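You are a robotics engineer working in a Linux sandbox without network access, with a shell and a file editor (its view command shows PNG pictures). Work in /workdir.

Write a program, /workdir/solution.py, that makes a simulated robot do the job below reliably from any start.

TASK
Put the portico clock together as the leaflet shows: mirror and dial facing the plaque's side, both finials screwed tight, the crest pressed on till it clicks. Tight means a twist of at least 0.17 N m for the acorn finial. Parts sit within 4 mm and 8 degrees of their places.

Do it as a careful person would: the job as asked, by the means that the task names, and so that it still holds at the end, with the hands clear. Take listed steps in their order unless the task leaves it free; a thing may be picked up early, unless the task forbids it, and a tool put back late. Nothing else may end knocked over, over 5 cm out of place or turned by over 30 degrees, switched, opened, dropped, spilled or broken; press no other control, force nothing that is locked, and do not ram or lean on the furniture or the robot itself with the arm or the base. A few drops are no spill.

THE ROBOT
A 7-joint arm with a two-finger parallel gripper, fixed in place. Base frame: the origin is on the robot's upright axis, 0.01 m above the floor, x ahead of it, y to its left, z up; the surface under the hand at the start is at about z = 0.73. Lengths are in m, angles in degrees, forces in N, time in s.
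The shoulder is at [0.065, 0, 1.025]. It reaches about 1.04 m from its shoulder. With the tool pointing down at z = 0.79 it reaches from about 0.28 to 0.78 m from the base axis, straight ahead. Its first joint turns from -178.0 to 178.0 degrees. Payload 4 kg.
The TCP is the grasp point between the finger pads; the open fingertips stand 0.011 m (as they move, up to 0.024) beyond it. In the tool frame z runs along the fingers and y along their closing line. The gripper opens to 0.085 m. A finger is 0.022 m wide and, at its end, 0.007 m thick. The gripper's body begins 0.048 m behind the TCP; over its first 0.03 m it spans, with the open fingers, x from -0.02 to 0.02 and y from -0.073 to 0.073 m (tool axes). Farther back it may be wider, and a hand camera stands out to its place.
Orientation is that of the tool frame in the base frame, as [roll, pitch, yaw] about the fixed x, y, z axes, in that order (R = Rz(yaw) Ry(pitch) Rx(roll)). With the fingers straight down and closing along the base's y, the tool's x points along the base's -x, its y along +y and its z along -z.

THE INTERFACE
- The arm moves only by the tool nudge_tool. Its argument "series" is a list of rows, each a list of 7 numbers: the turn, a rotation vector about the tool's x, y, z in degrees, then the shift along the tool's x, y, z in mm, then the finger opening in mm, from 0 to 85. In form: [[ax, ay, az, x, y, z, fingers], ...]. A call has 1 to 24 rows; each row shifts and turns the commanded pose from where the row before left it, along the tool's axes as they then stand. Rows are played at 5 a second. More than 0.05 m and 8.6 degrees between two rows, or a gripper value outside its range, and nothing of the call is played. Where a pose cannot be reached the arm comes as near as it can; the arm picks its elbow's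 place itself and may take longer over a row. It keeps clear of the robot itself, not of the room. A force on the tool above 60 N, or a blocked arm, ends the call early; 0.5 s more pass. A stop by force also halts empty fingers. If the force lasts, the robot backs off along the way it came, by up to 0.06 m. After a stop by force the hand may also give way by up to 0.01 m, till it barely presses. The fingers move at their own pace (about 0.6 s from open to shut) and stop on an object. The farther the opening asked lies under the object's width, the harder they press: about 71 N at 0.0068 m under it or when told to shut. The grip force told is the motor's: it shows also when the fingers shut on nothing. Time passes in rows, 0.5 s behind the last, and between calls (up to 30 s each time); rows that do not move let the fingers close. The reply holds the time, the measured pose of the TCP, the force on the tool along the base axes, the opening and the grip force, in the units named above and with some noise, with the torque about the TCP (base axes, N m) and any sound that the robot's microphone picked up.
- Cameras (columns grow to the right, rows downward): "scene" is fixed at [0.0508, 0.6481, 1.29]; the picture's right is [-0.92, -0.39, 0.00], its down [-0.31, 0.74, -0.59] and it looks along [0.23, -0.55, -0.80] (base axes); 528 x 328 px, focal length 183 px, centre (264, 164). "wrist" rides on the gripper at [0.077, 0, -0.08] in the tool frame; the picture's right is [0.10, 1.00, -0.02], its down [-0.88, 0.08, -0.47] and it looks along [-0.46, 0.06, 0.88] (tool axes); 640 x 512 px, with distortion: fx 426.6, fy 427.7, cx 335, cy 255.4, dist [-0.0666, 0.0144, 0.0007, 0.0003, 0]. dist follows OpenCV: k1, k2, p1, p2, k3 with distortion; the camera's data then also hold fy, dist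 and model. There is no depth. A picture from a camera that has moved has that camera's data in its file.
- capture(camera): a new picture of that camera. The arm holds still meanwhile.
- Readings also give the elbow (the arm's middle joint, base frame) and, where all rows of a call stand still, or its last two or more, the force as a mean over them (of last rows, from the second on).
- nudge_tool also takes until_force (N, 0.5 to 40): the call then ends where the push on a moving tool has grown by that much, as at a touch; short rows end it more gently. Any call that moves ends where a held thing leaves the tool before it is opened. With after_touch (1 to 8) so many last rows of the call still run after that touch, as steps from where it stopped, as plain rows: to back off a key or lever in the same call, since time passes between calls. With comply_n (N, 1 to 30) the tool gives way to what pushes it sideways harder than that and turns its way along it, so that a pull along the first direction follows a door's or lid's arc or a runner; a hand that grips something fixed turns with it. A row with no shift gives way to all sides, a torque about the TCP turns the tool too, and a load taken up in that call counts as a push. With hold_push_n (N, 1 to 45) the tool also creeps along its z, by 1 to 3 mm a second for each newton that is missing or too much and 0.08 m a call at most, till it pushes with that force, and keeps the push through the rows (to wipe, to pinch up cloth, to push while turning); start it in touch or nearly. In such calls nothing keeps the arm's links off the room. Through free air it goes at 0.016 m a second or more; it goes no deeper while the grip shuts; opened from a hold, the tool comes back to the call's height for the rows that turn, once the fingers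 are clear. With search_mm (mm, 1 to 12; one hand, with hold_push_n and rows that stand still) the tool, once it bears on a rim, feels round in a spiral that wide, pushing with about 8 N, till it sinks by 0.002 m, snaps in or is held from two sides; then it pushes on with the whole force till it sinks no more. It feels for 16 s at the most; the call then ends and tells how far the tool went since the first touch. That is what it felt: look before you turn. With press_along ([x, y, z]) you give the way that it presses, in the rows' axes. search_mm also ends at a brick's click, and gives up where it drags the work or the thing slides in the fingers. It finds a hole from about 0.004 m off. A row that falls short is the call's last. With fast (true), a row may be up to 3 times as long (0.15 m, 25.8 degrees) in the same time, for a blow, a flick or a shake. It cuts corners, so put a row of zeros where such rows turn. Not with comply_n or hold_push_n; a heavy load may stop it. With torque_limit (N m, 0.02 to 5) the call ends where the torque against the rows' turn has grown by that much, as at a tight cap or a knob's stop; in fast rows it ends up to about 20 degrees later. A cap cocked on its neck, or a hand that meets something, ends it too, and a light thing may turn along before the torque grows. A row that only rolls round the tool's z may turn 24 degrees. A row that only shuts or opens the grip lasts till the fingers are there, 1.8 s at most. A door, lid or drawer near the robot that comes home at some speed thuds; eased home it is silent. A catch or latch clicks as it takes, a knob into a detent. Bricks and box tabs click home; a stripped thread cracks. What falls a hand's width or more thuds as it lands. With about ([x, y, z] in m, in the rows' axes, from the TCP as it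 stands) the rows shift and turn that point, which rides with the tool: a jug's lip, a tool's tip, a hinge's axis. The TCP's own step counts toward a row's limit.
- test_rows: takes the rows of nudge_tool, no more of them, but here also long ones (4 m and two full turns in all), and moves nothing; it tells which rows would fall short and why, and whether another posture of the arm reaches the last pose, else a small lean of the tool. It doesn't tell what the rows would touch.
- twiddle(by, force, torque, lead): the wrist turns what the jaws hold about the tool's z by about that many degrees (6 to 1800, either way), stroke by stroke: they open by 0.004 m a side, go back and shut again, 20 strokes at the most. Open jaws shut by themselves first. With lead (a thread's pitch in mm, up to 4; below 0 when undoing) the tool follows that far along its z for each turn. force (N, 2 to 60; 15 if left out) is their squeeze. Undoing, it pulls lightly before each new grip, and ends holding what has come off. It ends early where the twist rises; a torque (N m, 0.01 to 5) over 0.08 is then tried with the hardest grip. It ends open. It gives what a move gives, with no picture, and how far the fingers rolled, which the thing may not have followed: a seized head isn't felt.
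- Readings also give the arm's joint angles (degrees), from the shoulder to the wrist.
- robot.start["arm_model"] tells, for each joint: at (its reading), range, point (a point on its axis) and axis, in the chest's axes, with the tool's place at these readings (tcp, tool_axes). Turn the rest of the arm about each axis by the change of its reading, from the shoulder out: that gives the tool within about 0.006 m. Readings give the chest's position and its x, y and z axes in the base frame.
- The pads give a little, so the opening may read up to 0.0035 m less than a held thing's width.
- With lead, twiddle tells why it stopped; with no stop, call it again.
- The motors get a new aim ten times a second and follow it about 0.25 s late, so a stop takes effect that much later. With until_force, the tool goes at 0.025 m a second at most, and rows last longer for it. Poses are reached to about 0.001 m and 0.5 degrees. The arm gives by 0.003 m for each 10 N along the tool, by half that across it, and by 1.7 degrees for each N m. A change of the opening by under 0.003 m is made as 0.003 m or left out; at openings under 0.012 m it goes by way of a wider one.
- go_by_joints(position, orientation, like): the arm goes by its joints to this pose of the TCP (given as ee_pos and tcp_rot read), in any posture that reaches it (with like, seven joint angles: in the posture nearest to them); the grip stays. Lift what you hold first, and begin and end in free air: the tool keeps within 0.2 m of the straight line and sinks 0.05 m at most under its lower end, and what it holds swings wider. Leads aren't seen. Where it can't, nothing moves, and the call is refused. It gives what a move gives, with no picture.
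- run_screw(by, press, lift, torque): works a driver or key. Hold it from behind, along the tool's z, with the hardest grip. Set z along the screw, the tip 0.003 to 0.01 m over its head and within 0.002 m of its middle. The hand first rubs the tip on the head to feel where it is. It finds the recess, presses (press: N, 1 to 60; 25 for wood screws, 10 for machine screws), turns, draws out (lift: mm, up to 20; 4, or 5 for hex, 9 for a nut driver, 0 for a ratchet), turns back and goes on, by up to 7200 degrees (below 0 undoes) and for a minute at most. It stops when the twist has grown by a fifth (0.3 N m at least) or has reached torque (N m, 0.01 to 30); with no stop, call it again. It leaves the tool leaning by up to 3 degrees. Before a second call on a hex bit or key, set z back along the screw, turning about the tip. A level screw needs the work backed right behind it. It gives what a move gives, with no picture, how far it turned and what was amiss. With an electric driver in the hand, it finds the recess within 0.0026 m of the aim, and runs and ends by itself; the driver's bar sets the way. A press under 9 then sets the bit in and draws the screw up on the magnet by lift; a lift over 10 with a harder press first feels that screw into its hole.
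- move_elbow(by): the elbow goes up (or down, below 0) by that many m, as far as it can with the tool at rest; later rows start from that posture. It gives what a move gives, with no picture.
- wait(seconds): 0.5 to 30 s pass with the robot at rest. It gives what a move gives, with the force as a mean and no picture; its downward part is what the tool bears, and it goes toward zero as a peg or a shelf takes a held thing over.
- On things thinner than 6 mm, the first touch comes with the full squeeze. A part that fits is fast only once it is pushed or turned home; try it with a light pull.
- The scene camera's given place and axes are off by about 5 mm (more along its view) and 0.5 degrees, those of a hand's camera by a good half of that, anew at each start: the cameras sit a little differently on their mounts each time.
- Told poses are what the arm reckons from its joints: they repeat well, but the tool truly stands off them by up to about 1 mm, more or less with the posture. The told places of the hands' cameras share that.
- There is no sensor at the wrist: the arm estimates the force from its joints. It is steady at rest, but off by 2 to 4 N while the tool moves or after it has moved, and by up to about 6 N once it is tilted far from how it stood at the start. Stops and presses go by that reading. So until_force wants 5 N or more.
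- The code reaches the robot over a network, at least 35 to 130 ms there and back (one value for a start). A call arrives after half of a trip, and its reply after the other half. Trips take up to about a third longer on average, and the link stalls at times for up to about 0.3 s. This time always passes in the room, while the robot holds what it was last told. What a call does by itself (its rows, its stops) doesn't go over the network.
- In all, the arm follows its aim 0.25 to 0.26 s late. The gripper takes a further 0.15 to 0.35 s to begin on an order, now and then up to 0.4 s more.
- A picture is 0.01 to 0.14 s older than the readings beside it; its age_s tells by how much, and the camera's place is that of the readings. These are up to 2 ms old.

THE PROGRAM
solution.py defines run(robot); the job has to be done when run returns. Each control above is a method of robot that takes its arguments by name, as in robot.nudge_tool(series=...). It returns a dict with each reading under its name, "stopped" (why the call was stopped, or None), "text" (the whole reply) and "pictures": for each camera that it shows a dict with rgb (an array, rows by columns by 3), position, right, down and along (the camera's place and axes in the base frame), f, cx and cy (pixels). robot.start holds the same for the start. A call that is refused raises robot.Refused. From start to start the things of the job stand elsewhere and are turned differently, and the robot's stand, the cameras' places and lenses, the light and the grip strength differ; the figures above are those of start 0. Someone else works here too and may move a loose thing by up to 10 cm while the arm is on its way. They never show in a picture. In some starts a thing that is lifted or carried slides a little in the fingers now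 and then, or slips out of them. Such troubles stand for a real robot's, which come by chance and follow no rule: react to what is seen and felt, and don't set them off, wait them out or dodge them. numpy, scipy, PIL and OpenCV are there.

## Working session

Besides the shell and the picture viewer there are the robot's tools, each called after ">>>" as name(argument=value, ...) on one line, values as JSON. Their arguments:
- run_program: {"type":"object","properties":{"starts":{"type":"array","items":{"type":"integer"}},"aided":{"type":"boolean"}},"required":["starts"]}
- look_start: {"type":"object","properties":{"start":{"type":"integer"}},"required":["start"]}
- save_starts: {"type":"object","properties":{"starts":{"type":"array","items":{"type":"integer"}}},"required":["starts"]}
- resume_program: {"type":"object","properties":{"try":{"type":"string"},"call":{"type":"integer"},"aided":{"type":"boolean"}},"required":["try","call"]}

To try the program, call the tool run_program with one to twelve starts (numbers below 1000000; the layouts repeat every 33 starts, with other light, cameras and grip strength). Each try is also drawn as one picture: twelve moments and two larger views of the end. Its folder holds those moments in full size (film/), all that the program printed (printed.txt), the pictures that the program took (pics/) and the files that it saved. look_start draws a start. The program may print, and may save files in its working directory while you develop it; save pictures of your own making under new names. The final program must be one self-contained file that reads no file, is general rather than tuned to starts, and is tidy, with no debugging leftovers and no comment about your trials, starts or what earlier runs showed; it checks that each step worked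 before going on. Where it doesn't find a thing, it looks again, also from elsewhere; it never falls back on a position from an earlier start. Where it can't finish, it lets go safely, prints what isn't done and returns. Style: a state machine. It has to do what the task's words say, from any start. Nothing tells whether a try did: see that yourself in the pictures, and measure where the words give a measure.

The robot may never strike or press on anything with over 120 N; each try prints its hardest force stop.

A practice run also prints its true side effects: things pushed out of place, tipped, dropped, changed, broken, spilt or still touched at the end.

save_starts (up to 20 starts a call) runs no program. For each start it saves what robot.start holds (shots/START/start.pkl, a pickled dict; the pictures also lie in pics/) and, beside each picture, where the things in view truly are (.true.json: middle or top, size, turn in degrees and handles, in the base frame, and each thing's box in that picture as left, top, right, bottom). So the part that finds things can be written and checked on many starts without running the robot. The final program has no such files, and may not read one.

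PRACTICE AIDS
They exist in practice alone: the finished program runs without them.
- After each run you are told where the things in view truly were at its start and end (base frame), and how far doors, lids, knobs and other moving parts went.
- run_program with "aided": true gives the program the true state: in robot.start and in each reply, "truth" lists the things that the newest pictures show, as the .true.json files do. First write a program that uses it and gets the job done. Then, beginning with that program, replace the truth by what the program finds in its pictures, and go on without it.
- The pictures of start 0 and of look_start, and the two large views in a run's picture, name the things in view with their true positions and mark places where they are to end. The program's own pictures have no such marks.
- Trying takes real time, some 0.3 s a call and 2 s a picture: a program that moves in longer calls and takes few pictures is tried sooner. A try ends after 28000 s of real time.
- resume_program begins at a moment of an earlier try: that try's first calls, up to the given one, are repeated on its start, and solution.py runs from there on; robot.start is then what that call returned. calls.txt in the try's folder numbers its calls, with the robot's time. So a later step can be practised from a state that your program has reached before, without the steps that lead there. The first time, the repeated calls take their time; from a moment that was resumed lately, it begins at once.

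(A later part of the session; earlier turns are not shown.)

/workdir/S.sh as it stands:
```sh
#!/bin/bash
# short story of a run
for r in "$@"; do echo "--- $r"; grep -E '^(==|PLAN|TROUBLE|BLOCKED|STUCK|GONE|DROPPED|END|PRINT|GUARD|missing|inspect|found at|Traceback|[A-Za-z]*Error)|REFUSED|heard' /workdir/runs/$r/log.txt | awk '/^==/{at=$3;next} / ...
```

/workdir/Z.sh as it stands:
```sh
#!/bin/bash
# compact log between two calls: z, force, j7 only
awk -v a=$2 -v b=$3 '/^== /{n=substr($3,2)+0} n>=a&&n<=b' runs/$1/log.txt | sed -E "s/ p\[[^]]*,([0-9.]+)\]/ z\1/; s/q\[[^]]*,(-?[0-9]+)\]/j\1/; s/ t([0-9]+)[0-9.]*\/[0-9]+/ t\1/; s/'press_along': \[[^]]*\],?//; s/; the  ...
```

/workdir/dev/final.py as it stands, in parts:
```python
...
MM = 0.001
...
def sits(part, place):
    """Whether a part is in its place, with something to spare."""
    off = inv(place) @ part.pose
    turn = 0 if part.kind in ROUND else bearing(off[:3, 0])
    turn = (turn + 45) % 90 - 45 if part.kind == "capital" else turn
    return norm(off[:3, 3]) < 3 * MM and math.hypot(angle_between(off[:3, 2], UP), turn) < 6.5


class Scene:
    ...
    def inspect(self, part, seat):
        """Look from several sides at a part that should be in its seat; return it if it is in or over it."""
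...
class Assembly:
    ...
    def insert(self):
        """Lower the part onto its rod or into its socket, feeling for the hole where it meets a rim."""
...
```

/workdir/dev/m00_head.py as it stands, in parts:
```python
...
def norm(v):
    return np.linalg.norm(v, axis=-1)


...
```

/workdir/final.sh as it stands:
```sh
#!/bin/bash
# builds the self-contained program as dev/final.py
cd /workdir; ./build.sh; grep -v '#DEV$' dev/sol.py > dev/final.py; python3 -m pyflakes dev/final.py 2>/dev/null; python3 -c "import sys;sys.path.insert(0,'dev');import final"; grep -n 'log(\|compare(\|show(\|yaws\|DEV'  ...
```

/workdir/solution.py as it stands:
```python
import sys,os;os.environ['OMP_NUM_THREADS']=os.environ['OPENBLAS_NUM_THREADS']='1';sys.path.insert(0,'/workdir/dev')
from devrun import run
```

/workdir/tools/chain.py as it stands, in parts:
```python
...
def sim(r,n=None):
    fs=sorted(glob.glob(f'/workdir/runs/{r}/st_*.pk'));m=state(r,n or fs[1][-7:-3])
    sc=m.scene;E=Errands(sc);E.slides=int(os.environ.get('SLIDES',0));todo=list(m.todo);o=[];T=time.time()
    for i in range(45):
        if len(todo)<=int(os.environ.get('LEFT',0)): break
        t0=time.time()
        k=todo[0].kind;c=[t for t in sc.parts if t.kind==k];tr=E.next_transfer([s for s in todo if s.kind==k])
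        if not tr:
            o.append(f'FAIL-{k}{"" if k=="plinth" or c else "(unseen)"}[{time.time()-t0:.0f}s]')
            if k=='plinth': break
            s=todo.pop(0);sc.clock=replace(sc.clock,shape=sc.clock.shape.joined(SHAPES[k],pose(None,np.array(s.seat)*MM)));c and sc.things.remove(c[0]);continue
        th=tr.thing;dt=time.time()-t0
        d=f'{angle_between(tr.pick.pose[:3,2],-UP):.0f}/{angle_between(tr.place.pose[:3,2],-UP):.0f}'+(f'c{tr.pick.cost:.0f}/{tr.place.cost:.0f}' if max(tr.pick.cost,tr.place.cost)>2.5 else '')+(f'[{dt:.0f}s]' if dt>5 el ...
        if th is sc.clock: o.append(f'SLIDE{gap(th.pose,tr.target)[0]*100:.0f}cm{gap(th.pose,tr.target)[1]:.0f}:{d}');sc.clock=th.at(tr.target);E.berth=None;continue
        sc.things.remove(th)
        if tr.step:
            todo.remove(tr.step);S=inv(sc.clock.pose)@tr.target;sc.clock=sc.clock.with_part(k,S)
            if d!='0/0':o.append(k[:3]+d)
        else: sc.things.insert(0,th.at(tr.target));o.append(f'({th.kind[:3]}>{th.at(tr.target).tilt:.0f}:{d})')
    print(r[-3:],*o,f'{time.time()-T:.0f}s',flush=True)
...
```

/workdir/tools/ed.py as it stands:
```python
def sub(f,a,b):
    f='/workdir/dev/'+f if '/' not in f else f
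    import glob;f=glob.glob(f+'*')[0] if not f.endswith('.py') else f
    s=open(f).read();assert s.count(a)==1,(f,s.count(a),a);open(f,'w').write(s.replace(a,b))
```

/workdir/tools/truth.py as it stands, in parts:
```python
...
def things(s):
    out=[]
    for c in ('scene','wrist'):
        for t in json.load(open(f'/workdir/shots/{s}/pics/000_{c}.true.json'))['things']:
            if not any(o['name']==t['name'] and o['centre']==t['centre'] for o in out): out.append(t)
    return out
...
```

>>> run_program(starts=[215], aided=true)

```text
start 215: the program ran to its end; ended at 411 s after 165 calls; force stops 0; side effects: none; picture: runs/039_start215/film.png
truly, at the start (base frame, m): clock plinth middle [0.562, 0.474, 0.823], turned 136.0 degrees; round column base middle [0.429, 0.366, 0.749], turned 164.0 degrees; alabaster column middle [0.396, 0.489, 0.781], turned -118.0 degrees; square capital middle [0.575, 0.183, 0.749], turned 121.0 degrees; round column base middle [0.222, 0.446, 0.749], turned 94.0 degrees; alabaster column middle [0.814, 0.118, 0.781], turned 114.0 degrees; square capital middle [0.742, 0.409, 0.749], turned -59.0 degrees; clock bridge middle [0.51, 0.274, 0.754], turned -135.0 degrees; clock mirror middle [0.285, 0.639, 0.81], turned 134.0 degrees; blue urn middle [0.206, 0.478, 0.756], turned 66.0 degrees; clock drum middle [0.663, 0.108, 0.794], turned -166.0 degrees; acorn finial middle [0.538, 0.125, 0.752], turned -83.0 degrees; pine cone crest middle [0.631, 0.037, 0.751], turned -120.0 degrees; bridge rest middle [0.355, 0.311, 0.748], turned -55.0 degrees
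truly, at the end (base frame, m): clock plinth middle [0.526, 0.435, 0.823], turned 136.0 degrees; round column base middle [0.429, 0.366, 0.749], turned 164.0 degrees; alabaster column middle [0.396, 0.489, 0.781], turned -118.0 degrees; square capital middle [0.575, 0.183, 0.749], turned 121.0 degrees; round column base middle [0.222, 0.446, 0.749], turned 94.0 degrees; alabaster column middle [0.814, 0.118, 0.781], turned 114.0 degrees; square capital middle [0.742, 0.409, 0.749], turned -59.0 degrees; clock bridge middle [0.091, 0.619, 0.754], turned -65.0 degrees; clock mirror middle [0.512, 0.42, 0.826], turned 136.0 degrees; clock drum middle [0.663, 0.108, 0.794], turned -166.0 degrees; acorn finial middle [0.133, 0.664, 0.751], turned 158.0 degrees; acorn finial middle [0.536, 0.125, 0.751], turned -128.0 degrees; pine cone crest middle [0.631, 0.037, 0.751], turned -120.0 degrees; bridge rest middle [0.355, 0.311, 0.748], turned -55.0 degrees; mirror holder middle [0.313, 0.61, 0.759], turned -46.0 degrees; movement holder middle [0.77, 0.27, 0.756], turned -32.0 degrees
n f
    if s.n>1300 or time.time()-T0>LIMIT or os.path.exists('/workdir/STOP'): log('GUARD');raise RuntimeError('dev guard: too long')
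                                                                                         ^^^^^^^^^^^^^^^^^^^^^^^^^^^^^^^^^^^^^^^^^
RuntimeError: dev guard: too long

11 left
```

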